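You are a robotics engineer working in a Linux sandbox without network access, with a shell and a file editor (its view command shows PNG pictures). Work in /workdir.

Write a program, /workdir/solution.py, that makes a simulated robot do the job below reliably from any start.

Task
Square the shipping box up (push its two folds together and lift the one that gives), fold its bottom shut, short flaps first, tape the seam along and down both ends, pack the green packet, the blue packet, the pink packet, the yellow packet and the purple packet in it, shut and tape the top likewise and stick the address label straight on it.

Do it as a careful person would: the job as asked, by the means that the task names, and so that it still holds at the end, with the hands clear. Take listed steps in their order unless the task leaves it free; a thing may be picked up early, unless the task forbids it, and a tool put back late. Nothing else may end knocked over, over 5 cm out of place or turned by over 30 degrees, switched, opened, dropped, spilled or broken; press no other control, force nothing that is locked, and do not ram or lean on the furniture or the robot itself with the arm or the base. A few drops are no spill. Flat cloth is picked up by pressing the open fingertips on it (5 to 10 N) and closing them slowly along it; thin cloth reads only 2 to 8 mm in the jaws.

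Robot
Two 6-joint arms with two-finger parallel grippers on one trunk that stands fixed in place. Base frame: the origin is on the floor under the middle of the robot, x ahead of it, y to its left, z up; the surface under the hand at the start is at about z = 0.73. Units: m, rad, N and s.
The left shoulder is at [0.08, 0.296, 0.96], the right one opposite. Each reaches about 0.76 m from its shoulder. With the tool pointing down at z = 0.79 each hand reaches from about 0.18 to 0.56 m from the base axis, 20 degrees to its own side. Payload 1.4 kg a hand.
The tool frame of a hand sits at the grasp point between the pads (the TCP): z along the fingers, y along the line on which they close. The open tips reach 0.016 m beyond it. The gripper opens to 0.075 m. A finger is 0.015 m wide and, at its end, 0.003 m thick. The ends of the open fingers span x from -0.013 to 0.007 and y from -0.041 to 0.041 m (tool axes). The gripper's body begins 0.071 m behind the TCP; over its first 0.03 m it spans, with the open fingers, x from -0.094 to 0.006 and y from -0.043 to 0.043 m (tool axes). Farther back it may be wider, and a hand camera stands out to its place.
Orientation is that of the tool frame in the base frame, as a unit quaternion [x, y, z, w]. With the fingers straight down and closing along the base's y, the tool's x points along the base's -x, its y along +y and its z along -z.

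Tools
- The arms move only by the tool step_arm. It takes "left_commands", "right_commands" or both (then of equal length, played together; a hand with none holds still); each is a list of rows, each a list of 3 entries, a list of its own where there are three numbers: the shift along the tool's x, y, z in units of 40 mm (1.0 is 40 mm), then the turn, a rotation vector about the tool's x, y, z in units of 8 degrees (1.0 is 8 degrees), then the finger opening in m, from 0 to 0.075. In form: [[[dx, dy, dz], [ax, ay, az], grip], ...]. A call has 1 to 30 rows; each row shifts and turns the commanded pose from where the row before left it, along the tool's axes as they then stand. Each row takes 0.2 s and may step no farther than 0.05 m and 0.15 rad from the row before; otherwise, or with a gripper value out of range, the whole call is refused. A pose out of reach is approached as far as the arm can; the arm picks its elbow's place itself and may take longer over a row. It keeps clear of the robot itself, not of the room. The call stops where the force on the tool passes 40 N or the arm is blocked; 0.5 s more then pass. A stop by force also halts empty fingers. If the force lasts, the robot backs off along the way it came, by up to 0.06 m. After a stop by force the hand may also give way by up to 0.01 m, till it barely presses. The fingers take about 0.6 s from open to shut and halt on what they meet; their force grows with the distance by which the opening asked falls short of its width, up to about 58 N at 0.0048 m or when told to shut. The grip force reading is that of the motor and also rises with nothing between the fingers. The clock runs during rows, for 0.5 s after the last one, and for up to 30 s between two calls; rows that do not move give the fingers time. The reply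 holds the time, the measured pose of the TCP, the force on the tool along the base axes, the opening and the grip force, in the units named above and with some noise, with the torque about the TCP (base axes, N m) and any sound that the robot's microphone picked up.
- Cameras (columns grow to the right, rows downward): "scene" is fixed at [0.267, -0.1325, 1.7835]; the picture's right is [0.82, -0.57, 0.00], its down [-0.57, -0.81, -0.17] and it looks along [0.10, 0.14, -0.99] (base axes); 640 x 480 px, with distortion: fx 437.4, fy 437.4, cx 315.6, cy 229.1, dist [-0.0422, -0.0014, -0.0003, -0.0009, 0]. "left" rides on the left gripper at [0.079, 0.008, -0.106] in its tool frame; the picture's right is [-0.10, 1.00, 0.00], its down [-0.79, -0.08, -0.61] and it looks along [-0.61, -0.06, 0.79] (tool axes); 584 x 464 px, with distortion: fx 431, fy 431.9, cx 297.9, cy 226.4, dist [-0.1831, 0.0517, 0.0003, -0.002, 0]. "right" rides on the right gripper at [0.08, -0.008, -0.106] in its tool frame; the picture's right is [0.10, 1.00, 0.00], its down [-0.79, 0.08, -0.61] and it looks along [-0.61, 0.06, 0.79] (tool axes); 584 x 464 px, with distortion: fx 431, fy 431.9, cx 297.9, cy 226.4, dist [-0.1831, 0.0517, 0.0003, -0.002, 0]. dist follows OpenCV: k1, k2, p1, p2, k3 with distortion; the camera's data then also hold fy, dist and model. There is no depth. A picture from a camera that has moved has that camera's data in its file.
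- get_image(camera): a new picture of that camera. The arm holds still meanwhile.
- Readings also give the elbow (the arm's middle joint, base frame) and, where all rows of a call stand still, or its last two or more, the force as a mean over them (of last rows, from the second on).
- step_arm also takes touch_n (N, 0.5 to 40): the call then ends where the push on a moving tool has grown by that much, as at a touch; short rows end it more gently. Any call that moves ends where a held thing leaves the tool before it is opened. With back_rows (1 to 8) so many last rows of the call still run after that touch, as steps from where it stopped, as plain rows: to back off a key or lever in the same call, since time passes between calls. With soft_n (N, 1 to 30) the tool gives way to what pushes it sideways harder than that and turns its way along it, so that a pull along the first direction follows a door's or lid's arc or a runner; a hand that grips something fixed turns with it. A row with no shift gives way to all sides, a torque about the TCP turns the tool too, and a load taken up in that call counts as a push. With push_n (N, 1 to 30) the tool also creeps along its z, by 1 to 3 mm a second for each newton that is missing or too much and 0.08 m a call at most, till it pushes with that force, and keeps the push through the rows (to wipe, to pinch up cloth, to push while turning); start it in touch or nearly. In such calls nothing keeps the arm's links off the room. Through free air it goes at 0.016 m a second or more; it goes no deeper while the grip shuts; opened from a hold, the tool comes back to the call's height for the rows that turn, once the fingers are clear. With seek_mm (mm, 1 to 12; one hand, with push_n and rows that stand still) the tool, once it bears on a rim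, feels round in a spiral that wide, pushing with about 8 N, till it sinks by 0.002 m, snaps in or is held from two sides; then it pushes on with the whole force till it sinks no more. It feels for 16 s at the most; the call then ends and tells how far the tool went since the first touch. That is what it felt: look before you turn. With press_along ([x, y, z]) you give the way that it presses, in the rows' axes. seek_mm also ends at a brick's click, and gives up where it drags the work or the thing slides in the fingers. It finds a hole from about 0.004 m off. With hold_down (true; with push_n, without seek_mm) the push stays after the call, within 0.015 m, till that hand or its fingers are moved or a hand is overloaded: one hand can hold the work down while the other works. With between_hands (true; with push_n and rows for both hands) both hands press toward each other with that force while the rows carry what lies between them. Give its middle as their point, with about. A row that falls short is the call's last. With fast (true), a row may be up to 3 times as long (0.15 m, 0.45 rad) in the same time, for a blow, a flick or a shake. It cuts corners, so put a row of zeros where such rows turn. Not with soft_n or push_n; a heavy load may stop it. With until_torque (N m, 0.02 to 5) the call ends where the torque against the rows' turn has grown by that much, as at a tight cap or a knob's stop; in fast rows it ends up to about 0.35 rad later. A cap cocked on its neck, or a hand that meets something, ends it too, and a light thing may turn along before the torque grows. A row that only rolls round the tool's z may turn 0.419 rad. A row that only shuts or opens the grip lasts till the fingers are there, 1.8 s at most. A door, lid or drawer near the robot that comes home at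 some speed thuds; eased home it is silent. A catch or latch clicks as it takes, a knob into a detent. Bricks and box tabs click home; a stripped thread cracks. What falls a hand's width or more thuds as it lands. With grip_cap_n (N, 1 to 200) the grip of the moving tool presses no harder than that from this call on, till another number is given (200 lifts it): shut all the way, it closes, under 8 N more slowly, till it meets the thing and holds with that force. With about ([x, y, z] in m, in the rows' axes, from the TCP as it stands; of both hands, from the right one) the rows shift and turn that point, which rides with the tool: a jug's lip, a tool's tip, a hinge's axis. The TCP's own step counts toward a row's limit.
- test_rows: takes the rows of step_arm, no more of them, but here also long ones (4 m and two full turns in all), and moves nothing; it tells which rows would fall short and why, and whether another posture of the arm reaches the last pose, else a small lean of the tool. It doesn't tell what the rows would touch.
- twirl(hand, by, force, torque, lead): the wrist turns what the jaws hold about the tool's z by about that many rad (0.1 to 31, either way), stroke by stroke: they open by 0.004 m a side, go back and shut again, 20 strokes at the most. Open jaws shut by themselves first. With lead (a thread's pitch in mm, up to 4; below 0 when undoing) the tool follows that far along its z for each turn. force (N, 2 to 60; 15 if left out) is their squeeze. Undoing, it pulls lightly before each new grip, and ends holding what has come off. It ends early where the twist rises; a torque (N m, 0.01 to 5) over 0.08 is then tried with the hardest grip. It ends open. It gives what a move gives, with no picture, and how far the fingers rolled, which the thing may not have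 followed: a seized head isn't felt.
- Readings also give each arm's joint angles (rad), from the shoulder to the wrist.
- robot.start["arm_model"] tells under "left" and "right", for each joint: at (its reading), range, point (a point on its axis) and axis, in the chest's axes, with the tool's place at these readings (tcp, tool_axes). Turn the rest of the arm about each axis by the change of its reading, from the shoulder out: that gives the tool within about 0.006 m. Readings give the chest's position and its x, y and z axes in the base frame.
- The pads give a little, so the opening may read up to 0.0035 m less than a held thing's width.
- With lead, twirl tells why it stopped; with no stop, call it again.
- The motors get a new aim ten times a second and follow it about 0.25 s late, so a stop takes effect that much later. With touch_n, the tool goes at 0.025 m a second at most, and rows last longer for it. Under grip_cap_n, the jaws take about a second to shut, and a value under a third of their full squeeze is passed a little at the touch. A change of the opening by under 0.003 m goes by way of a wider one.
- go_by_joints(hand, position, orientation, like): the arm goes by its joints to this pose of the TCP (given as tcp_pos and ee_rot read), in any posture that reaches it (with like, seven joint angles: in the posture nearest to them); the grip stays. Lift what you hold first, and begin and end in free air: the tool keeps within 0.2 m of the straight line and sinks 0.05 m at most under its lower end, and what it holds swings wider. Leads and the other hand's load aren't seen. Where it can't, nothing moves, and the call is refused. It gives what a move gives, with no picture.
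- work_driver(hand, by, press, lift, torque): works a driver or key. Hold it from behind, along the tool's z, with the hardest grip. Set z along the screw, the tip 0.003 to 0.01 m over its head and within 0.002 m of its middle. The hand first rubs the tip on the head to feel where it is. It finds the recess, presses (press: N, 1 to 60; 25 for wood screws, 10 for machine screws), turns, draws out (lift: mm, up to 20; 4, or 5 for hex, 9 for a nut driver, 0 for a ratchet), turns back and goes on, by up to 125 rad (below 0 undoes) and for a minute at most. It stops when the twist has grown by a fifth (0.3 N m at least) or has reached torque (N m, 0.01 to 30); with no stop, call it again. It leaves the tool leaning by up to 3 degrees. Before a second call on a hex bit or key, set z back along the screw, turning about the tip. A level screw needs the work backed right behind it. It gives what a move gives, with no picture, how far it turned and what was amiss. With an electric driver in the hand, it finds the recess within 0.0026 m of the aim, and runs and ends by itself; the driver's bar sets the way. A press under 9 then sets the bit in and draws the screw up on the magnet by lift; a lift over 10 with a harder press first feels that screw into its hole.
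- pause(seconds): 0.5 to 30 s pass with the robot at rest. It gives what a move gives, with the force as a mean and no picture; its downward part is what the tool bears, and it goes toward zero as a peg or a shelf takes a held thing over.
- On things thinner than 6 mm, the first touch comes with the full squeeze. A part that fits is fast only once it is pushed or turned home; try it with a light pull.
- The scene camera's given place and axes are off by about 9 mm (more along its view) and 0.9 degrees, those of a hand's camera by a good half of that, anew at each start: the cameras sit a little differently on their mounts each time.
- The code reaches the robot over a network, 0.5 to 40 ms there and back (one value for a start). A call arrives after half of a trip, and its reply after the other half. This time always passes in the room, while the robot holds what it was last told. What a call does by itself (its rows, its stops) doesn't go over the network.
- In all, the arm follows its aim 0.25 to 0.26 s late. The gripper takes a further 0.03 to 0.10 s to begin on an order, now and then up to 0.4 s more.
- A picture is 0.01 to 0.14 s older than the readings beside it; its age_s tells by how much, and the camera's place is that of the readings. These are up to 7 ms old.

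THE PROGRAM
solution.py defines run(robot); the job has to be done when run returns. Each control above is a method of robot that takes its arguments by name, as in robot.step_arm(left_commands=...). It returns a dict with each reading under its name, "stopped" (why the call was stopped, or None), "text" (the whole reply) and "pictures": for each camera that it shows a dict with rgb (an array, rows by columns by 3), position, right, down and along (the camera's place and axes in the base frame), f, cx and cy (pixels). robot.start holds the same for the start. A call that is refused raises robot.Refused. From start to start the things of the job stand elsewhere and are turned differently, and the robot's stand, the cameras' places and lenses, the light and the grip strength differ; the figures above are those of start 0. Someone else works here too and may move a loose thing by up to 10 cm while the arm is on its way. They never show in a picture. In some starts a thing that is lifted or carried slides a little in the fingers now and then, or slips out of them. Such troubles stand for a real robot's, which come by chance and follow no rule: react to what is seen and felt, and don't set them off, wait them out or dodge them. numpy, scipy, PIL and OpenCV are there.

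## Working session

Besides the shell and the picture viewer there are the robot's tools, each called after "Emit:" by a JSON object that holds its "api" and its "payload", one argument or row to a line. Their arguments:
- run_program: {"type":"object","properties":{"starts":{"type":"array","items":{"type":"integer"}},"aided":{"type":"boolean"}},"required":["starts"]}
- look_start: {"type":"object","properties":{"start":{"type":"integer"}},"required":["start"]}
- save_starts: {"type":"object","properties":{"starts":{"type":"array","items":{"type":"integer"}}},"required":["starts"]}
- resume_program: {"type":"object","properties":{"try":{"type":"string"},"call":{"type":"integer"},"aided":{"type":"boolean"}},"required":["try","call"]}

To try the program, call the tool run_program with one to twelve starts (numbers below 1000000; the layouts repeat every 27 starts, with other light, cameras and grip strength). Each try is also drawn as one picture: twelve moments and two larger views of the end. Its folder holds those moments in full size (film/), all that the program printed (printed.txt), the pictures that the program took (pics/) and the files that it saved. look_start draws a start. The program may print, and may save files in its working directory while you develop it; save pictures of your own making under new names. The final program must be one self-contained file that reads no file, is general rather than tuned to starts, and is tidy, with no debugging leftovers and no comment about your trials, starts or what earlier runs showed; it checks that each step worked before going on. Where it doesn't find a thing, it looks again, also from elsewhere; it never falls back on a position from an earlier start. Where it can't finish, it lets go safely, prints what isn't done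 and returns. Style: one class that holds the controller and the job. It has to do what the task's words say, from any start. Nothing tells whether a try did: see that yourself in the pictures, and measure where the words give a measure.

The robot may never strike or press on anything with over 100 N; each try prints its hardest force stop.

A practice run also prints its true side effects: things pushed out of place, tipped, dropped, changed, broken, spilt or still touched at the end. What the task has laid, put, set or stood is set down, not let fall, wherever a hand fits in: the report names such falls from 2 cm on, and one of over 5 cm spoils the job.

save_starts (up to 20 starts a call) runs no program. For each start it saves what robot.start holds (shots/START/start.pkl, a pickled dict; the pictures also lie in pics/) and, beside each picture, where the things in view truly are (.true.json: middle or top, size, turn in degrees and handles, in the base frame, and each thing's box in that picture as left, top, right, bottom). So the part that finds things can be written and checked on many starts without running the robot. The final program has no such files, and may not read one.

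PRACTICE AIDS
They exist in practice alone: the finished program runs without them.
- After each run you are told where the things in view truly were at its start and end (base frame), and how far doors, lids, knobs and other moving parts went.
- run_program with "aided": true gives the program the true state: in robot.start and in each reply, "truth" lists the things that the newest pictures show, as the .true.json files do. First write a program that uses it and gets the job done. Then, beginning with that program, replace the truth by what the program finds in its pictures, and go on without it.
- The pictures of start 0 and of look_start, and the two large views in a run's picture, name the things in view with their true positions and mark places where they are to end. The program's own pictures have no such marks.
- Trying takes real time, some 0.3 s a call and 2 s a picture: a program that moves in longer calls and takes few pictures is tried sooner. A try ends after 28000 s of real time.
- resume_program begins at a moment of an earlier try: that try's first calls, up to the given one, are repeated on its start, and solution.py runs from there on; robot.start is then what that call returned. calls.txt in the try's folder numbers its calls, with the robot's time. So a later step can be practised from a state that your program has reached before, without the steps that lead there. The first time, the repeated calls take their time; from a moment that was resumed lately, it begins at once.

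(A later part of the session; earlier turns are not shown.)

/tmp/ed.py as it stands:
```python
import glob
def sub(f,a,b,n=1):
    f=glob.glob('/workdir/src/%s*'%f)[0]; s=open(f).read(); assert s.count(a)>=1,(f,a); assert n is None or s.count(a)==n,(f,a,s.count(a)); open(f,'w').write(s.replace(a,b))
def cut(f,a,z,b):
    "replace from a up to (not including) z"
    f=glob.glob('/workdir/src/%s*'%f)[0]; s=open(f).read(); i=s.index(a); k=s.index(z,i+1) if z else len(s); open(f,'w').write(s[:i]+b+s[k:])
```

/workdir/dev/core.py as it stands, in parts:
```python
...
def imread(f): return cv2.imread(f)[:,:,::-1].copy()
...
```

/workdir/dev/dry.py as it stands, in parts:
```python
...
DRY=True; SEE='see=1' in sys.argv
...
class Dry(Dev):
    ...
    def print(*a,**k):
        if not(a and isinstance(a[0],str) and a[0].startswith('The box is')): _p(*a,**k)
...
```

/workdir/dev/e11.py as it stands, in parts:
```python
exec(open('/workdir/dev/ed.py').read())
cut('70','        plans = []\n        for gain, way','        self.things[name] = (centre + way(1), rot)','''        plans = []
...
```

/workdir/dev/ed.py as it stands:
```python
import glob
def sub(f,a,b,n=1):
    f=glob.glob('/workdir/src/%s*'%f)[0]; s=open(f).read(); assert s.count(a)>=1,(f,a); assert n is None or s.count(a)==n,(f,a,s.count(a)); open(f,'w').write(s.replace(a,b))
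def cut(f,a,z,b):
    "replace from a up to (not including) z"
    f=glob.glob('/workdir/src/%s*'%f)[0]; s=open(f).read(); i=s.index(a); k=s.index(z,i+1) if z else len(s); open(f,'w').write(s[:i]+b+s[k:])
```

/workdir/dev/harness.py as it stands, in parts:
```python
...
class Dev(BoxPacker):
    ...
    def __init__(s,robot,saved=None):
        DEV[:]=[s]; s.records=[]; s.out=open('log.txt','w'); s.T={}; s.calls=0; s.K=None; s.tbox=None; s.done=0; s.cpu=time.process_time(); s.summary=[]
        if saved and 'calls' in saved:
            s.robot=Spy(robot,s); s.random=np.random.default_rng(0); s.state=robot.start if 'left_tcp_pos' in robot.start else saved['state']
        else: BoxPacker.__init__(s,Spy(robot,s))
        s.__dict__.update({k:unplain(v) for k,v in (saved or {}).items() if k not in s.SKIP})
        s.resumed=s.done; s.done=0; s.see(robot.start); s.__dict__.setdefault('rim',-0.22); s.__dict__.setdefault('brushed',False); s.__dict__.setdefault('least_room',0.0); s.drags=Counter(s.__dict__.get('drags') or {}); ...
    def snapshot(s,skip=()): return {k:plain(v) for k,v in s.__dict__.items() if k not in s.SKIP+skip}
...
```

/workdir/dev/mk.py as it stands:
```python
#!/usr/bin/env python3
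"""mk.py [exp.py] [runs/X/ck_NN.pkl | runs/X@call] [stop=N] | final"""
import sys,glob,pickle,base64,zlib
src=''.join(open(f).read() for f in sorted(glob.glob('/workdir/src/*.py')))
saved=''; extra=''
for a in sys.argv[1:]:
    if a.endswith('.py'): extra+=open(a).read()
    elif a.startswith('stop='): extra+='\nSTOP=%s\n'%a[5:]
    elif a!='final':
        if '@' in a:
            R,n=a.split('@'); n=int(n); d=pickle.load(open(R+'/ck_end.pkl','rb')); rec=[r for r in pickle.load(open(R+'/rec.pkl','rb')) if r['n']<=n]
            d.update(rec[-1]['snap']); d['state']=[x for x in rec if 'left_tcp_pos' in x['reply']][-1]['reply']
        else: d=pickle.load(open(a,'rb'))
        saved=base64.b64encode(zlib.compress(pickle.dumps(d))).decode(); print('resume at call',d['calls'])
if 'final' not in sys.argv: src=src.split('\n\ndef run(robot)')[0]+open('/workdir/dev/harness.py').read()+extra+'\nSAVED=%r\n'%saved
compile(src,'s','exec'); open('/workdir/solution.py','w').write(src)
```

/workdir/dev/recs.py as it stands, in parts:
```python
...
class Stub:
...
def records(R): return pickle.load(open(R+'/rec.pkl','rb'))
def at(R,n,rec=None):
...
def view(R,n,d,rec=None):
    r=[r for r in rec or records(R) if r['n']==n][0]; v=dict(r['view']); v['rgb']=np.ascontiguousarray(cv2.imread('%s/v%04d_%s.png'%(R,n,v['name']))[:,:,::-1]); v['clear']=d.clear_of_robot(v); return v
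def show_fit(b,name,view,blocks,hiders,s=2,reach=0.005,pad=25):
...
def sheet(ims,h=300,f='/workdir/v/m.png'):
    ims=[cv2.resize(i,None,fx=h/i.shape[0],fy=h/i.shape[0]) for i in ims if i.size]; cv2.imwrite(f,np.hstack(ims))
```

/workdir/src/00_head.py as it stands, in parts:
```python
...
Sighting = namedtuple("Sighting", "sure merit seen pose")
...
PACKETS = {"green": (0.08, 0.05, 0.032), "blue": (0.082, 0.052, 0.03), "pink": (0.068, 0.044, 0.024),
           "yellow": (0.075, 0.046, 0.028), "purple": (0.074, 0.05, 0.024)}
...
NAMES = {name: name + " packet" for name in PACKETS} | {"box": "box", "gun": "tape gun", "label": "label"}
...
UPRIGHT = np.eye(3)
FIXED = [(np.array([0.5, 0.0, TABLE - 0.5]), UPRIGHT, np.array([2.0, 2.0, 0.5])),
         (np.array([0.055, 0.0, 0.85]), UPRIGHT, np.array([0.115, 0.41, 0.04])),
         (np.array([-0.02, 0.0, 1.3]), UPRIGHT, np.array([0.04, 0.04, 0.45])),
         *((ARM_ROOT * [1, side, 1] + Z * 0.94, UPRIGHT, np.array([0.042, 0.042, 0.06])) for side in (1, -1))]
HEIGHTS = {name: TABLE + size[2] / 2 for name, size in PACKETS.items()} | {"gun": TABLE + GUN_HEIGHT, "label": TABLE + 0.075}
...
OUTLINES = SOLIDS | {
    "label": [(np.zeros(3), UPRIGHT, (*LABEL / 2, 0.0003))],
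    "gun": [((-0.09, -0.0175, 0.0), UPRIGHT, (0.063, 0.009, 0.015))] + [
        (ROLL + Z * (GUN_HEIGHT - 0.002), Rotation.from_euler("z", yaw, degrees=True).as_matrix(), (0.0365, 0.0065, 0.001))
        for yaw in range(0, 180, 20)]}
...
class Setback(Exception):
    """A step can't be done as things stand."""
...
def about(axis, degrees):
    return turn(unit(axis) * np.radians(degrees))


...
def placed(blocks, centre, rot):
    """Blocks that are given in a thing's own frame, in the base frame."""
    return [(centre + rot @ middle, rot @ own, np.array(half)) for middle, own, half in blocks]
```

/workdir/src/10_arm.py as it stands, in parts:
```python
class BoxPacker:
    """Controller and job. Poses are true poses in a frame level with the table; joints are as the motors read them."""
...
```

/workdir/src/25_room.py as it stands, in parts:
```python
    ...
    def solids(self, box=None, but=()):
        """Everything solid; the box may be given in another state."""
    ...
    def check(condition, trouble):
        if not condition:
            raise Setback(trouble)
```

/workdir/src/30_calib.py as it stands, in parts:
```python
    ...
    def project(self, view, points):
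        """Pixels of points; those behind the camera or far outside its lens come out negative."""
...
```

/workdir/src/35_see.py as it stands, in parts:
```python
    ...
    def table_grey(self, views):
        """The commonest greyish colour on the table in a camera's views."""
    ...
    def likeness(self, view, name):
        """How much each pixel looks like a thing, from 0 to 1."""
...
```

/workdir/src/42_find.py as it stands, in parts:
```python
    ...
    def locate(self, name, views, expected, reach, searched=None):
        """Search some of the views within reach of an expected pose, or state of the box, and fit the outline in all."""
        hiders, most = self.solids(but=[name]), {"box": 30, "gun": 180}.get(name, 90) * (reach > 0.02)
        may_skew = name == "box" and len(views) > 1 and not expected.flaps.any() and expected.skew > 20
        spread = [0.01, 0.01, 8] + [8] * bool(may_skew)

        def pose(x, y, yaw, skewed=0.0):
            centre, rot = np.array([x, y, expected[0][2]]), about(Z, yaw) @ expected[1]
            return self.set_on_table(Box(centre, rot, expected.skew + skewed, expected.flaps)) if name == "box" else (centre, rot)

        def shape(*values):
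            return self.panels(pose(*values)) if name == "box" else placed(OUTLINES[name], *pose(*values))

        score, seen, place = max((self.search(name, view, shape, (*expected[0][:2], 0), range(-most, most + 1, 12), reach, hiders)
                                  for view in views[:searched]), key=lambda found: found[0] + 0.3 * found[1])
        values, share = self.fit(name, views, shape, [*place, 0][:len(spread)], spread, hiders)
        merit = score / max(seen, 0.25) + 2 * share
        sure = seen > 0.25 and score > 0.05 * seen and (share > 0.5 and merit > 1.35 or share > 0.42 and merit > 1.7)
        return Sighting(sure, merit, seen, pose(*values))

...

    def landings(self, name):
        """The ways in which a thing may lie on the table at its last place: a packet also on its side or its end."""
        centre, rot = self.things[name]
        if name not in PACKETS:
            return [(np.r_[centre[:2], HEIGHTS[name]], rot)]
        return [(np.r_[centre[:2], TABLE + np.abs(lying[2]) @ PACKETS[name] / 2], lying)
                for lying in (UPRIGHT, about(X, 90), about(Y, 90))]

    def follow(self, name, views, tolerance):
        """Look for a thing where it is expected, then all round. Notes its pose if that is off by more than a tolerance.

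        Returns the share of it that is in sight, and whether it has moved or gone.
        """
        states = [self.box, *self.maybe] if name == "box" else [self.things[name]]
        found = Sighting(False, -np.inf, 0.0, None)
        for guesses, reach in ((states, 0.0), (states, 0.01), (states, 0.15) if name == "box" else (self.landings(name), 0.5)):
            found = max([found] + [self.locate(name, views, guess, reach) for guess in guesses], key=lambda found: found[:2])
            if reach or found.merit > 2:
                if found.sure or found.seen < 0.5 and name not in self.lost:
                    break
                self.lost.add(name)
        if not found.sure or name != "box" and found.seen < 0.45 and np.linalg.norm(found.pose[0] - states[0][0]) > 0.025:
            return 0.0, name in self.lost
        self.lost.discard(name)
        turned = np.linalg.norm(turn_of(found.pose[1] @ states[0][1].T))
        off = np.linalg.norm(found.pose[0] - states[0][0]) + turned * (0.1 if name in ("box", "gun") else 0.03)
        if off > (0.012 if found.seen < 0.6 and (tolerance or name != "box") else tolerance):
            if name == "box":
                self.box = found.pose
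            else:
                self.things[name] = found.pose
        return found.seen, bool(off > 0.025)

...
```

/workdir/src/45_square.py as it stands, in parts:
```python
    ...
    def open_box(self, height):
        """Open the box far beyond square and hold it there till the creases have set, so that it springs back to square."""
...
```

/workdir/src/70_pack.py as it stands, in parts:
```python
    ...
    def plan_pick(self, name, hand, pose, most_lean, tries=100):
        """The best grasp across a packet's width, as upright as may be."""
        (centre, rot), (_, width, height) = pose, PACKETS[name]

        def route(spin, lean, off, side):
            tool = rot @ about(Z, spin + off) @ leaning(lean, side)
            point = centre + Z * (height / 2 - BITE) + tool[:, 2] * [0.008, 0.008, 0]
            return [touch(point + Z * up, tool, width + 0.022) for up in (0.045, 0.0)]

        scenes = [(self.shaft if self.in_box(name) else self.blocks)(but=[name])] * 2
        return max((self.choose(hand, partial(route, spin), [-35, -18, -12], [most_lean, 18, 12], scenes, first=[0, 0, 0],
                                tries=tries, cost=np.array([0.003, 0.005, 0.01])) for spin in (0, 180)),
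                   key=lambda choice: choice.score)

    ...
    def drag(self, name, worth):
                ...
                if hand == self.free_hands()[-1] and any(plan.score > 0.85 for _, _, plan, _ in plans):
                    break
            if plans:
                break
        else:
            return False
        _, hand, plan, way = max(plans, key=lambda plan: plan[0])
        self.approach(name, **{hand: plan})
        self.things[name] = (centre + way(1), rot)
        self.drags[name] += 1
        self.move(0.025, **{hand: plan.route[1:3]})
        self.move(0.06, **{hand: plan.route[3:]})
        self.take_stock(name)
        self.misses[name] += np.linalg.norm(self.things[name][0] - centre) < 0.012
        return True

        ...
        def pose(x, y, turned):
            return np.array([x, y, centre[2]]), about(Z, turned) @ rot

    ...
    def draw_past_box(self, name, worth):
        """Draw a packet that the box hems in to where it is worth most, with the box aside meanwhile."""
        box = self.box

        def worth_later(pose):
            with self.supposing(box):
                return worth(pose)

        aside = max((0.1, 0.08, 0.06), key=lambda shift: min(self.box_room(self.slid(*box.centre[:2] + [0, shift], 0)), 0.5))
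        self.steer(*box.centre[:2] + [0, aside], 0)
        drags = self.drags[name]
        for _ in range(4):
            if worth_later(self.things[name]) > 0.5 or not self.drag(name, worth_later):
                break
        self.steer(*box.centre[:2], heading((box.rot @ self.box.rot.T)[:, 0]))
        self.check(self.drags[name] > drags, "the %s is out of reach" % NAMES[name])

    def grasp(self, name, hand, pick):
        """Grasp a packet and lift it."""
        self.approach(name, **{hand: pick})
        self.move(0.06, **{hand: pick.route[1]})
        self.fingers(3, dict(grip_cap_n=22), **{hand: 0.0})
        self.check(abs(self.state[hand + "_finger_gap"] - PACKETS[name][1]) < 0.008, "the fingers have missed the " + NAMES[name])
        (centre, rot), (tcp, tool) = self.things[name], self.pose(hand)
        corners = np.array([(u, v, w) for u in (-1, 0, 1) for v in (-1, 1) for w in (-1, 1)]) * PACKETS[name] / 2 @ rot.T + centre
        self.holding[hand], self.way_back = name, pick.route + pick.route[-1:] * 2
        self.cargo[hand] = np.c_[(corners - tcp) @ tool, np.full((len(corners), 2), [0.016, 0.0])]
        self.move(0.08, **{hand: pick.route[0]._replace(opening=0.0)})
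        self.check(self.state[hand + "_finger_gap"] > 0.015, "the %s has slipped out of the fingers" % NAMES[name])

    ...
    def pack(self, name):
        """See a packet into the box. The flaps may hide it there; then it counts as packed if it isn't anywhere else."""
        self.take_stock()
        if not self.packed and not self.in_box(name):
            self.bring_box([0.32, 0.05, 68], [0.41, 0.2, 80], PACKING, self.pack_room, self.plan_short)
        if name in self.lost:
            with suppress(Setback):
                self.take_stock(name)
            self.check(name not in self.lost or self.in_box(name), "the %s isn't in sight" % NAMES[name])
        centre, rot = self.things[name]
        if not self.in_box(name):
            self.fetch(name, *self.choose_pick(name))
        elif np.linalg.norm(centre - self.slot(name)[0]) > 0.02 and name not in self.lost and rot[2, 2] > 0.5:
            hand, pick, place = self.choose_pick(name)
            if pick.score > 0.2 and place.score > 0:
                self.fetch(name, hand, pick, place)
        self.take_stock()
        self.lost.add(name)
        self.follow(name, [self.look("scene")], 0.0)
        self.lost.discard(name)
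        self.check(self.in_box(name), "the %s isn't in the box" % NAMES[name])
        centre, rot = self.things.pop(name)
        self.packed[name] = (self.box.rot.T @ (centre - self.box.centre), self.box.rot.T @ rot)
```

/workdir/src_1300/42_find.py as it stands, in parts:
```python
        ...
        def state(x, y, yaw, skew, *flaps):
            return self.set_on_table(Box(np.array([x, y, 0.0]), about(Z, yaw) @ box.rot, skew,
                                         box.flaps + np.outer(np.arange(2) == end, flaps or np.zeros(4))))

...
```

```bash
cd /workdir && cat > /tmp/t3.py <<'E'
exec(open('/workdir/dev/recs.py').read())
import json
R='/workdir/runs/065_start210/pics/'
def load(n):
    j=json.load(open(R+n+'.json')); rgb=np.ascontiguousarray(cv2.imread(R+n+'.png')[:,:,::-1])
    name=n.split('_')[1]
    return j,dict(name=name,rgb=rgb,place=np.array(j['position']),rot=np.array([j['right'],j['down'],j['along']]).T,q=None,clear=np.full(rgb.shape[:2],255,'u1'))
os.chdir('/tmp'); d=Dev(Stub()); d.out=sys.stdout
j,v=load('002_scene')
d.lens['scene']=(np.array([[j['f'],0,j['cx']],[0,j['fy'],j['cy']],[0,0,1]]),np.array(j['dist']))
d.grey={'scene':d.table_grey([v])}
d.fixed=list(FIXED); d.box=None; d.things={}
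d.things['label']=BoxPacker.locate(d,'label',[v],(np.array([0.34,-0.076,HEIGHTS['label']]),UPRIGHT),0.05).pose
ims=[]
for n in ('002','559','578','596'):
    j,v=load(n+'_scene'); d.things['purple']=(np.array([0.25,-0.08,0.742]),UPRIGHT)
    for g in d.landings('purple'):
        f=BoxPacker.locate(d,'purple',[v],g,0.5); print(n,f.sure,'%.2f %.2f'%f[1:3],f.pose[0])
        if g[1][2,2]>0.5: ims.append(show_fit(d,'purple',v,placed(OUTLINES['purple'],*f.pose),d.solids(but=['purple']),s=4))
R='/workdir/runs/066_start201'; rec=records(R); d=at(R,319,rec); v=view(R,319,d,rec); f=BoxPacker.locate(d,'purple',[v],d.landings('purple')[0],0.01);print(f[:3])
ims.append(show_fit(d,'purple',v,placed(OUTLINES['purple'],*f.pose),d.solids(but=['purple']),s=4))
u,w=d.project(v,f.pose[0]).astype(int); L=d.likeness(v,'purple')[w-35:w+35,u-35:u+35]; ims.append(np.dstack([(L*255).astype('u1')]*3))
sheet(ims,260)
E
python3 /tmp/t3.py
```

```text
002 True 2.06 1.00 [ 0.262 -0.089  0.742]
002 True 2.44 1.00 [ 0.249 -0.091  0.755]
002 True 2.24 1.00 [ 0.247 -0.079  0.767]
559 True 1.88 0.98 [ 0.273 -0.06   0.742]
559 True 2.39 1.00 [ 0.26  -0.062  0.755]
559 True 1.79 1.00 [ 0.257 -0.05   0.767]
578 True 1.84 0.98 [ 0.272 -0.06   0.742]
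578 True 2.45 1.00 [ 0.26  -0.061  0.755]
578 True 1.90 1.00 [ 0.257 -0.05   0.767]
596 True 1.91 0.98 [ 0.273 -0.06   0.742]
596 True 2.40 1.00 [ 0.26  -0.061  0.755]
596 True 1.77 1.00 [ 0.257 -0.05   0.767]
(np.False_, np.float64(0.23883332677970187), np.float64(1.0))
```

View /workdir/v/m.png

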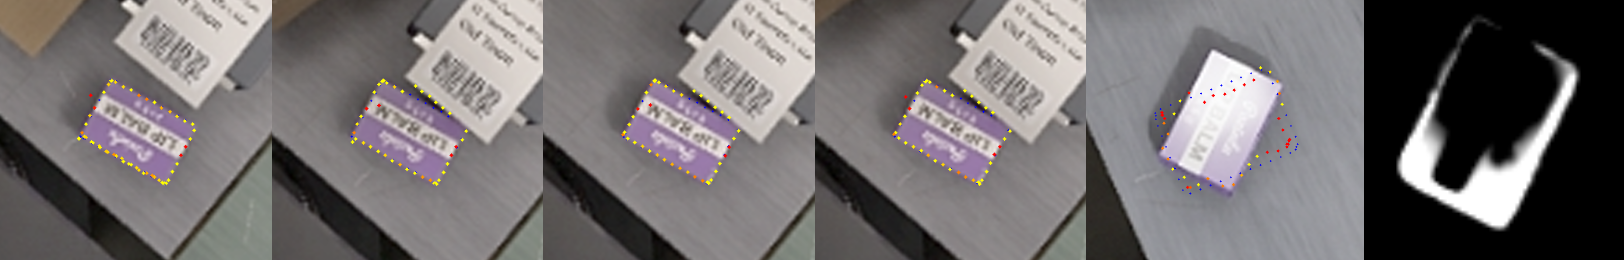

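```bash
cd /workdir && grep -n "self.lost" src/10_arm.py; cat > /tmp/p3.py <<'E'
exec(open('/workdir/dev/ed.py').read())
sub('42','''    def landings(self, name):
        """The ways in which a thing may lie on the table at its last place: a packet also on its side or its end."""''',
'''    def landings(self, name, views):
        """The ways in which a thing may lie at its last place. It takes two views to tell a packet's top, side and end apart."""''')
sub('42',"for lying in (UPRIGHT, about(X, 90), about(Y, 90))]","for lying in ((UPRIGHT, about(X, 90), about(Y, 90)) if len(views) > 1 else [rot])]")
sub('42','''        found = Sighting(False, -np.inf, 0.0, None)
        for guesses, reach in ((states, 0.0), (states, 0.01), (states, 0.15) if name == "box" else (self.landings(name), 0.5)):
''','''        found, round_about = Sighting(False, -np.inf, 0.0, None), (states, 0.15) if name == "box" else (self.landings(name, views), 0.5)
        for guesses, reach in ((states, 0.0), (states, 0.01), round_about):
''')
sub('42','''            if reach or found.merit > 2:
''','''            if (reach or found.merit > 2) and not (name in self.tumbled and len(round_about[0]) > 1):
''')
sub('42',"merit = score / max(seen, 0.25) + 2 * share","merit = score / max(seen, 0.25) + 2 * share - 0.25 * (name in PACKETS and expected[1][2, 2] < 0.5)")
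sub('20','''            self.lost.add(name)
''','''            self.lost.add(name)
            self.tumbled.add(name)
''')
sub('70','''        self.things[name] = (centre + way(1), rot)
''','''        self.things[name] = (np.r_[(centre + way(1))[:2], HEIGHTS[name]], UPRIGHT if standing else rot)
        self.tumbled |= {name} if standing else set()
''')
sub('70','''        self.check(abs(self.state[hand + "_finger_gap"] - PACKETS[name][1]) < 0.008, "the fingers have missed the " + NAMES[name])
''','''        if abs(self.state[hand + "_finger_gap"] - PACKETS[name][1]) > 0.008:
            self.tumbled.add(name)
            raise Setback("the fingers have missed the " + NAMES[name])
''')
sub('70',"cost=np.array([0.003, 0.005, 0.01])","cost=np.array([0.003, 0.011, 0.01])")
E
python3 /tmp/p3.py; sed -n '/def __init__/,/def forward/p' src/10_arm.py; sed -n '58,135p' runs/065_start210/calls.txt | awk '{printf "%s %s %s| ", $1,$2,substr($4,1,4)}'; cat src/45_square.py
```

```text
31:        self.things, self.packed, self.lost = {}, {}, set()  # poses on the table and in the box, and names without one
    def __init__(self, robot):
        cv2.setNumThreads(1)
        self.robot = robot
        self.state = robot.start
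        self.base = (np.array(self.state["chest axes"]).T, np.array(self.state["chest position"]))
        self.low, self.high = np.array(self.state["arm_model"]["left"]["range"])[JOINTS].T
        self.low[2] = 0.46  # short of the straight elbow
        self.offset = {hand: np.zeros(6) for hand in HANDS}
        self.aim = {hand: self.joints(hand) for hand in HANDS}
        self.goal = dict(self.aim)
        self.lead = {hand: np.zeros(6) for hand in HANDS}
        self.push = {hand: np.zeros(6) for hand in HANDS}
        self.grip = dict.fromkeys(HANDS, OPEN)
        self.trail = {}  # each arm's aim, goal, lead and push before the last call and after each of its rows
        self.adrift = set()  # arms whose aim is known only roughly
        self.sounds = []
        self.holding = dict.fromkeys(HANDS)  # the name of what a hand carries, its mass and centre, and balls on it
        self.load = dict.fromkeys(HANDS)
        self.cargo = {hand: np.zeros((0, 5)) for hand in HANDS}
        self.way_back = self.gun_hold = self.gun_home = None
        self.hold_down = None  # the waypoint at which the right hand keeps the long flaps shut
        self.veer = 0.0  # by how much the gun turns from the seam toward its far end, to stay in reach
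        self.fixed = list(FIXED)
        self.edge = self.rim = None  # how near to the robot and how far to its right the table is known to go
        self.box, self.maybe = None, []  # the state in which the box is expected, and others in which it may be
        self.springy = False  # whether only a hand keeps the long flaps shut
        self.brushed = False  # whether an upright long flap may have been bent inward
        self.things, self.packed, self.lost = {}, {}, set()  # poses on the table and in the box, and names without one
        self.drags, self.misses = Counter(), Counter()  # how often each thing was drawn along, and how often in vain
        self.least_room = 0.0  # that a route must leave; less after setbacks, as the hands are slimmer than their hulls
        self.alarms = 0  # how many times in a row things have seemed to be moved
        self.random = np.random.default_rng(0)
        self.roominess = np.zeros(20)  # at the waypoints of the routes last rated; the tightest is looked at first
        self.mount, self.lens, self.grey = {}, {}, {}
        for name, picture in self.state["pictures"].items():
            place = np.array(picture["position"])
            rot = Rotation.from_matrix(np.column_stack([picture[k] for k in ("right", "down", "along")])).as_matrix()
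            if name in HANDS:
                tcp, tool = self.forward(name, self.joints(name))[:2]
                place, rot = tool.T @ (place - tcp), tool.T @ rot
            self.mount[name] = (place, rot)
            self.lens[name] = (np.array([[picture["f"], 0, picture["cx"]], [0, picture["fy"], picture["cy"]], [0, 0, 1]]),
                               np.array(picture["dist"], float))

    # ---------------------------------------------------------------- kinematics (for one posture or a stack)

    def forward(self, hand, q):
58 73.3 step| 59 95.7 get_| 60 101.8 step| 61 101.8 get_| 62 102.9 paus| 63 102.9 get_| 64 105.3 step| 65 107.1 step| 66 108.8 step| 67 110.8 step| 68 112.4 step| 69 113.9 step| 70 114.9 step| 71 116.4 step| 72 118.0 step| 73 122.0 step| 74 130.7 step| 75 130.7 get_| 76 132.7 step| 77 133.8 step| 78 138.2 step| 79 138.3 get_| 80 141.8 step| 81 149.0 step| 82 149.0 get_| 83 158.2 step| 84 158.2 get_| 85 159.3 paus| 86 159.3 get_| 87 162.4 step| 88 164.3 step| 89 166.3 step| 90 168.0 step| 91 169.6 step| 92 171.1 step| 93 172.1 step| 94 173.6 step| 95 175.2 step| 96 178.2 step| 97 182.4 step| 98 182.4 get_| 99 185.8 step| 100 188.4 step| 101 189.8 step| 102 191.4 step| 103 193.2 step| 104 194.5 step| 105 195.9 step| 106 196.7 go_b| 107 197.4 go_b| 108 201.6 step| 109 205.8 step| 110 205.8 get_| 111 208.8 step| 112 209.9 paus| 113 209.9 get_| 114 220.6 step| 115 229.2 step| 116 229.2 get_| 117 231.3 step| 118 232.5 step| 119 235.1 step| 120 235.1 get_| 121 238.7 step| 122 244.7 step| 123 244.7 get_| 124 253.3 step| 125 259.3 step| 126 259.3 get_| 127 262.7 step| 128 265.1 step| 129 266.4 step| 130 268.3 step| 131 270.0 step| 132 271.5 step| 133 272.8 step| 134 273.6 go_b| 135 274.4 go_b| 
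    # ---------------------------------------------------------------- squaring

    @staticmethod
    def fold_frame(box):
        """The point on the table under the lying box's left fold, and axes that run ahead, to the left and up."""
        frame = about(Z, heading(box.rot[:, 0]) - 90)
        return np.r_[box.centre[:2], TABLE] + frame @ Y * (LENGTH + WIDTH * np.cos(np.radians(box.skew))) / 2, frame

    def on_folds(self, box, skew, tilt, force=0.0, out=0.0, lifts=(0.0045, 0.0045), down=0.0):
        """Waypoints for shut fingertips that push the two folds together, with the box so skewed and its front wall so tilted.

        As it opens, the box is drawn toward the middle, where the right arm can follow it.
        """
        origin, frame = self.fold_frame(box)
        left = LENGTH * np.array([0, np.cos(np.radians(tilt)), np.sin(np.radians(tilt))])
        right = WIDTH * np.array([0, -np.cos(np.radians(skew - tilt)), np.sin(np.radians(skew - tilt))])
        drawn = np.clip(origin[1] - 0.3, 0, 0.115) * np.clip((skew - max(30, box.skew)) / 60, 0, 1)
        hinge, apart, opened = origin - frame @ Y * (LENGTH + drawn), unit(left - right), np.clip((skew - 20) / 100, 0, 1.1)
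        return dict(left=touch(hinge + frame @ (left + apart * [1, 1, 0] * out + Z * lifts[0]),
                               frame @ leaning(10, -27 - 13 * opened, 15), 0.0, -frame @ apart * force - Z * down),
                    right=touch(hinge + frame @ (right - apart * out + Z * lifts[1]),
                                frame @ leaning(24 - 4 * opened, 29 + opened, -18), 0.0, frame @ apart * force - Z * down))

    def plan_square(self, box, but=()):
        """How well both arms can follow the folds of a lying box."""
        ways, skew = partial(self.on_folds, box), box.skew * (box.skew > 20)
        steps = [ways(skew, 0, 0, 0.02 if skew else 0.012, (0.03, 0.03)), ways(skew, 0), ways(max(skew, 38), 14), ways(75, 19),
                 ways(135, 33), ways(88, 0.7, 0, 0.035)]
        scenes = [self.blocks(but=["box", *but])] * len(steps)
        return {hand: Choice(*self.rate(hand, [step[hand] for step in steps], scenes), None) for hand in HANDS}

    def lay_out(self):
        """Bring the flat box to where it can be squared, with the gun out of the way."""
        def states(x, y, yaw):
            return self.slid(x, y, yaw + 90 - heading(self.box.rot[:, 0]))

        def room(*values):
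            way = states(*values)
            squared = self.lying_box(*way[-1].centre[:2], values[2], 90)
            return min(self.box_room(way, ["gun"]), self.box_room([squared], ["gun"]),
                       *(choice.score for choice in self.plan_square(way[-1], ["gun"]).values()))

        low, high = np.array([0.31, 0.13, -15]), np.array([0.44, 0.32, 15])
        for lenience in (0.25, 0.35, 0.45):
            here = (*self.box.centre[:2], heading(self.box.rot[:, 0]) - 90)
            values = self.best_of(lambda floor, *values: (room(*values), None, None), low, high, (0.385, 0.2, 0), 200,
                                  cost=[0.3, 0.6, 0.3] / (high - low)).values
            stay = room(*here) > min(room(*values), 0.9) - lenience and np.all((low - 0.015 < here) & (here < high + 0.015))
            way = states(*(here if stay else values))
            for gap in (0.08, 0.13):
                self.stow_gun(max(self.fold_frame(box)[0][1] for box in way) + gap)
                if self.plan_square(way[-1])["left"].score >= min(self.plan_square(way[-1], ["gun"])["left"].score, 0.5):
                    break
            if stay:
                return
            self.slide_flat(way)

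    def slide_flat(self, states):
        """Press on the flat box with both hands and draw it over the table."""
        start, end = self.fold_frame(states[0]), self.fold_frame(states[-1])

        def route(x, y, *angles):
            draw = unit(end[0] - start[0] + (end[1] - start[1]) @ [x, y, 0] + 1e-9) * 2.2 - Z * 3.5
            return [touch(origin + frame @ [x, y, z], frame @ leaning(*angles), 0.0, push) for (origin, frame), z, push in (
                (start, 0.04, 0 * Z), (start, 0.018, 0 * Z), (start, 0.009, -3.5 * Z), (start, 0.009, draw), (end, 0.009, draw),
                (end, 0.009, -2 * Z), (end, 0.04, 0 * Z))]

        scenes, cost = [self.blocks(but=["box"])] * 7, np.array([2, 2, 0, 0, 0])
        choices = dict(left=self.choose("left", route, [-0.09, -0.1, 0, -20, -40], [0.0, -0.03, 40, 30, 40], scenes,
                                        first=[-0.03, -0.04, 15, 0, 0], cost=cost),
                       right=self.choose("right", route, [-0.09, -0.37, 0, -20, -40], [0.0, -0.24, 40, 30, 40], scenes,
                                         first=[-0.03, -0.28, 15, 20, 0], cost=cost))
        self.approach("box", **choices)
        self.box, self.maybe = states[-1], []
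        for part, speed in ((slice(1, 2), 0.08), (slice(2, 3), 0.02), (slice(3, None), 0.05)):
            self.move(speed, **{hand: choice.route[part] for hand, choice in choices.items()})
        self.take_stock()

    def span(self):
        return np.linalg.norm(self.tips("left") - self.tips("right"))

    def pop_open(self, ways, height):
        """Push the flat box's folds together and lift them till the walls give. The right fingertip goes so high on its fold."""
        self.move_both(0.02, [ways(0, 0, 0, 0.012, (0.002, 0.002), 2)])
        level = np.array([self.tips(hand)[2] for hand in HANDS]) - TABLE + [0.0, height]
        lifted = partial(ways, 0, 0, out=0.003, lifts=level + [0.03, 0.026])
        self.move_both(0.02, [ways(0, 0, 0, 0.012, level + 0.001), ways(0, 0, 1, 0.003, level), ways(0, 0, 5, 0.003, level)])
        for speed, force in ((0.04, 7), (0.1, 12)):
            if self.span() > 0.395:
                self.move_both(speed, [lifted(force)])
        before = self.span()
        if before > 0.395:
            self.move_both(0.06, [lifted(27)] * 2 + [ways(27, 11, 22), ways(38, 14, 11)])
            if 0.33 < self.span() < before - 0.008:
                return True
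            if self.span() > 0.33:
                self.move_both(0.06, [ways(0, 0, 5, 0.003, level + 0.01), ways(0, 0, 2, 0.003, level + 0.001),
                                      ways(0, 0, 0, 0.014, level + 0.003)])
        self.move_both(0.08, [ways(0, 0, 0, 0.014, (0.04, 0.04))])
        return False

    def open_box(self, height):
        """Open the box far beyond square and hold it there till the creases have set, so that it springs back to square."""
        self.approach("box", **self.plan_square(self.box))
        box, ways = self.box, partial(self.on_folds, self.box)
        self.maybe = [self.lying_box(*np.mean([way.place[:2] for way in ways(skew, 0).values()], 0),
                                     heading(box.rot[:, 0]) - 90, skew)
                      for skew in (2, 30, 50, 70, 110, 90)]
        if box.skew > 20:
            self.move_both(0.04, [ways(box.skew, 0, 0, 0.015), ways(box.skew, 0, 3), ways(box.skew + 5, 10, 4)])
        elif not self.pop_open(ways, height):
            return
        self.move_both(0.09, [ways(*step) for step in ((55, 16, 6), (75, 19, 4), (95, 23, 3), (115, 28, 3), (135, 33, 4))
                              if step[0] > box.skew + 10])
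        self.state = self.robot.pause(seconds=8)
        self.move_both(0.09, [ways(120, 26, 2), ways(108, 17, 1.5), ways(96, 6, 1), ways(90, 0.7, 0.3), ways(88, 0.7, 0, 0.035),
                              ways(88, 0.7, 0, 0.035, (0.025, 0.025))])
        self.box = self.maybe[-1]

    def square(self):
        """Square the box up; it ends lying on its front wall. From above alone, its skew can't be told from its place."""
        self.take_stock(closely=bool(self.maybe))
        for height in (0.006, 0.0075, 0.0045, 0.006):
            if self.box.skew > 82 or abs(self.box.rot[2, 2]) > 0.5:
                return
            if self.box.skew < 20:
                self.lay_out()
            self.open_box(height)
            self.take_stock(closely=True)
        self.check(self.box.skew > 82, "the box doesn't stay square")
```

```bash
cd /workdir && cat > /tmp/p4.py <<'E'
exec(open('/workdir/dev/ed.py').read())
sub('10','''        self.drags, self.misses = Counter(), Counter()  # how often each thing was drawn along, and how often in vain
''','''        self.tumbled = set()  # things that may have come to lie on another side
        self.drags, self.misses = Counter(), Counter()  # how often each thing was drawn along, and how often it didn't give
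''')
sub('45','''        for height in (0.006, 0.0075, 0.0045, 0.006):
''','''        for _ in range(4):
''')
sub('45','''            self.open_box(height)
''','''            self.misses["box"] += 1
            self.open_box((0.0045, 0.006, 0.0075)[self.misses["box"] % 3])
''')
sub('42','''        found, round_about = Sighting(False, -np.inf, 0.0, None), (states, 0.15) if name == "box" else (self.landings(name, views), 0.5)
        for guesses, reach in ((states, 0.0), (states, 0.01), round_about):
''','''        elsewhere = states if name == "box" else self.landings(name, views)
        found = Sighting(False, -np.inf, 0.0, None)
        for guesses, reach in ((states, 0.0), (states, 0.01), (elsewhere, 0.15 if name == "box" else 0.5)):
''')
sub('42','len(round_about[0]) > 1','len(elsewhere) > 1')
E
python3 /tmp/p4.py; sed -n '/def follow/,/def survey/p' src/42_find.py; sed -i "s/s.__dict__.setdefault('rim',-0.22);/s.__dict__.setdefault('rim',-0.22); s.__dict__.setdefault('tumbled',set());/" dev/harness.py; cat > dev/e44.py <<'E'

_heard=Dev.heard
def heard(s,name,kw,r):
    _heard(s,name,kw,r)
    if r.get('clock',0)>1750 and not DRY: raise KeyboardInterrupt
Dev.heard=heard
_recover=Dev.recover
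def recover(s,keep_hold=False):
    s.nrec=getattr(s,'nrec',{}); s.nrec[s.done]=s.nrec.get(s.done,0)+1
    if s.nrec[s.done]>4: raise KeyboardInterrupt
    _recover(s,keep_hold)
Dev.recover=recover
E
cat > /tmp/t4.py <<'E'
exec(open('/workdir/dev/recs.py').read())
R='/workdir/runs/066_start201'; rec=records(R)
for n,ns in ((310,(310,)),(314,(312,314)),(319,(319,))):
  for tum in (0,1):
    d=at(R,n,rec); d.things['purple']=at(R,314,rec).things['purple'] if 0 else (np.array([0.357,-0.157,0.742]),about(Z,38)); d.lost=set(); d.tumbled={'purple'} if tum else set()
    vs=[view(R,k,d,rec) for k in ns]; d.calls=n
    print(n,tum,d.follow('purple',vs,0.0),d.things['purple'][0],d.things['purple'][1][2,2],d.lost)
E
python3 /tmp/t4.py 2>&1 | cut -c1-140; (timeout 100 python3 dev/dry.py 20 stop=7 2>&1 | tail -5 | cut -c1-250)
```

```text
    def follow(self, name, views, tolerance):
        """Look for a thing where it is expected, then all round. Notes its pose if that is off by more than a tolerance.

        Returns the share of it that is in sight, and whether it has moved or gone.
        """
        states = [self.box, *self.maybe] if name == "box" else [self.things[name]]
        elsewhere = states if name == "box" else self.landings(name, views)
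        found = Sighting(False, -np.inf, 0.0, None)
        for guesses, reach in ((states, 0.0), (states, 0.01), (elsewhere, 0.15 if name == "box" else 0.5)):
            found = max([found] + [self.locate(name, views, guess, reach) for guess in guesses], key=lambda found: found[:2])
            if (reach or found.merit > 2) and not (name in self.tumbled and len(elsewhere) > 1):
                if found.sure or found.seen < 0.5 and name not in self.lost:
                    break
                self.lost.add(name)
        if not found.sure or name != "box" and found.seen < 0.45 and np.linalg.norm(found.pose[0] - states[0][0]) > 0.025:
            return 0.0, name in self.lost
        self.lost.discard(name)
        turned = np.linalg.norm(turn_of(found.pose[1] @ states[0][1].T))
        off = np.linalg.norm(found.pose[0] - states[0][0]) + turned * (0.1 if name in ("box", "gun") else 0.03)
        if off > (0.012 if found.seen < 0.6 and (tolerance or name != "box") else tolerance):
            if name == "box":
                self.box = found.pose
            else:
                self.things[name] = found.pose
        return found.seen, bool(off > 0.025)

    def survey(self, name, views, tolerance):
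#310     see purple 1 0.0 no merit 1.05 seen 1.00 off [-3. -0.  0.] err [0. 0. 0.] 1
#310     see purple 1 0.01 no merit 1.15 seen 1.00 off [-3. -0.  0.] err [ 0. -0.  0.] 1
#310     see purple 1 0.5 no merit 0.00 seen 0.00 off [ -24. -273.    0.] err [ -21. -273.    0.] 0
310 0 (0.0, True) [ 0.357 -0.157  0.742] 1.0 {'purple'}
#310     see purple 1 0.0 no merit 1.05 seen 1.00 off [-3. -0.  0.] err [0. 0. 0.] 1
#310     see purple 1 0.01 no merit 1.15 seen 1.00 off [-3. -0.  0.] err [ 0. -0.  0.] 1
#310     see purple 1 0.5 no merit 0.00 seen 0.00 off [ -24. -273.    0.] err [ -21. -273.    0.] 0
310 1 (0.0, True) [ 0.357 -0.157  0.742] 1.0 {'purple'}
#314     see purple 2 0.0 SURE merit 1.97 seen 0.94 off [-5. -2.  0.] err [-2. -1.  0.] -1
#314     see purple 2 0.01 SURE merit 2.11 seen 0.89 off [-5. -2.  0.] err [-2. -1.  0.] -1
314 0 (np.float64(0.8872950819672131), False) [ 0.352 -0.159  0.742] 1.0 set()
#314     see purple 2 0.0 SURE merit 1.97 seen 0.94 off [-5. -2.  0.] err [-2. -1.  0.] -1
#314     see purple 2 0.01 SURE merit 2.11 seen 0.89 off [-5. -2.  0.] err [-2. -1.  0.] -1
#314     see purple 2 0.5 SURE merit 2.15 seen 0.86 off [-5. -2.  0.] err [-2. -1.  0.] -0
#314     see purple 2 0.5 SURE merit 1.53 seen 0.78 off [ -1. -13.   0.] err [  2. -12.  13.] -4
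#314     see purple 2 0.5 no merit 1.19 seen 0.97 off [ 7. -7.  0.] err [10. -7. 25.] -4
314 1 (np.float64(0.863265306122449), False) [ 0.352 -0.159  0.742] 1.0 set()
#319     see purple 1 0.0 no merit 0.97 seen 1.00 off [-3. -0.  0.] err [0. 0. 0.] 1
#319     see purple 1 0.01 no merit 1.13 seen 1.00 off [-3. -1.  0.] err [ 0. -0.  0.] 1
#319     see purple 1 0.5 no merit 0.00 seen 0.00 off [  48. -276.    0.] err [  51. -276.    0.] -12
319 0 (0.0, True) [ 0.357 -0.157  0.742] 1.0 {'purple'}
#319     see purple 1 0.0 no merit 0.97 seen 1.00 off [-3. -0.  0.] err [0. 0. 0.] 1
#319     see purple 1 0.01 no merit 1.13 seen 1.00 off [-3. -1.  0.] err [ 0. -0.  0.] 1
#319     see purple 1 0.5 no merit 0.00 seen 0.00 off [  48. -276.    0.] err [  51. -276.    0.] -12
319 1 (0.0, True) [ 0.357 -0.157  0.742] 1.0 {'purple'}
20 step 5 324s cpu 56 low:  #114 SETBACK the fingers have missed the green packet grasp < relay < relay < choose_pick < pack
```

```bash
cd /workdir && grep -n "finger_gap" dev/dry.py | cut -c1-260; grep -n "fetch" dev/dry.py | cut -c1-260
```

```text
13:        for h in HANDS: r[h+'_joint angles']=list(np.insert(d.goal[h],2,0)); r[h+'_finger_gap']=max(d.grip[h],0.02*(d.holding[h] not in(None,'label')))
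```

```bash
cd /workdir && grep -n "missed\|def check" dev/dry.py | cut -c1-260; cat > /tmp/p5.py <<'E'
exec(open('/workdir/dev/ed.py').read())
sub('70','''        if abs(self.state[hand + "_finger_gap"] - PACKETS[name][1]) > 0.008:
            self.tumbled.add(name)
            raise Setback("the fingers have missed the " + NAMES[name])
''','''        missed = abs(self.state[hand + "_finger_gap"] - PACKETS[name][1]) > 0.008
        self.tumbled |= {name} if missed else set()
        self.check(not missed, "the fingers have missed the " + NAMES[name])
''')
E
python3 /tmp/p5.py;  (timeout 130 python3 dev/dry.py 20 21 first=5 stop=7 2>&1 | tail -5 | cut -c1-250); python3 dev/mk.py dev/e44.py
```

```text
36:    def check(s,c,t):
37:        if not c and not any(w in t for w in('missed','roller','feeder')): raise Setback(t)
48:    def check(s,c,t):
49:        if not c and not any(w in t for w in('missed','roller')): raise Setback(t)
20 step 7 77s cpu 33 low: place=0.49 grasp=0.60
21 step 7 75s cpu 39 low: place=0.42
```

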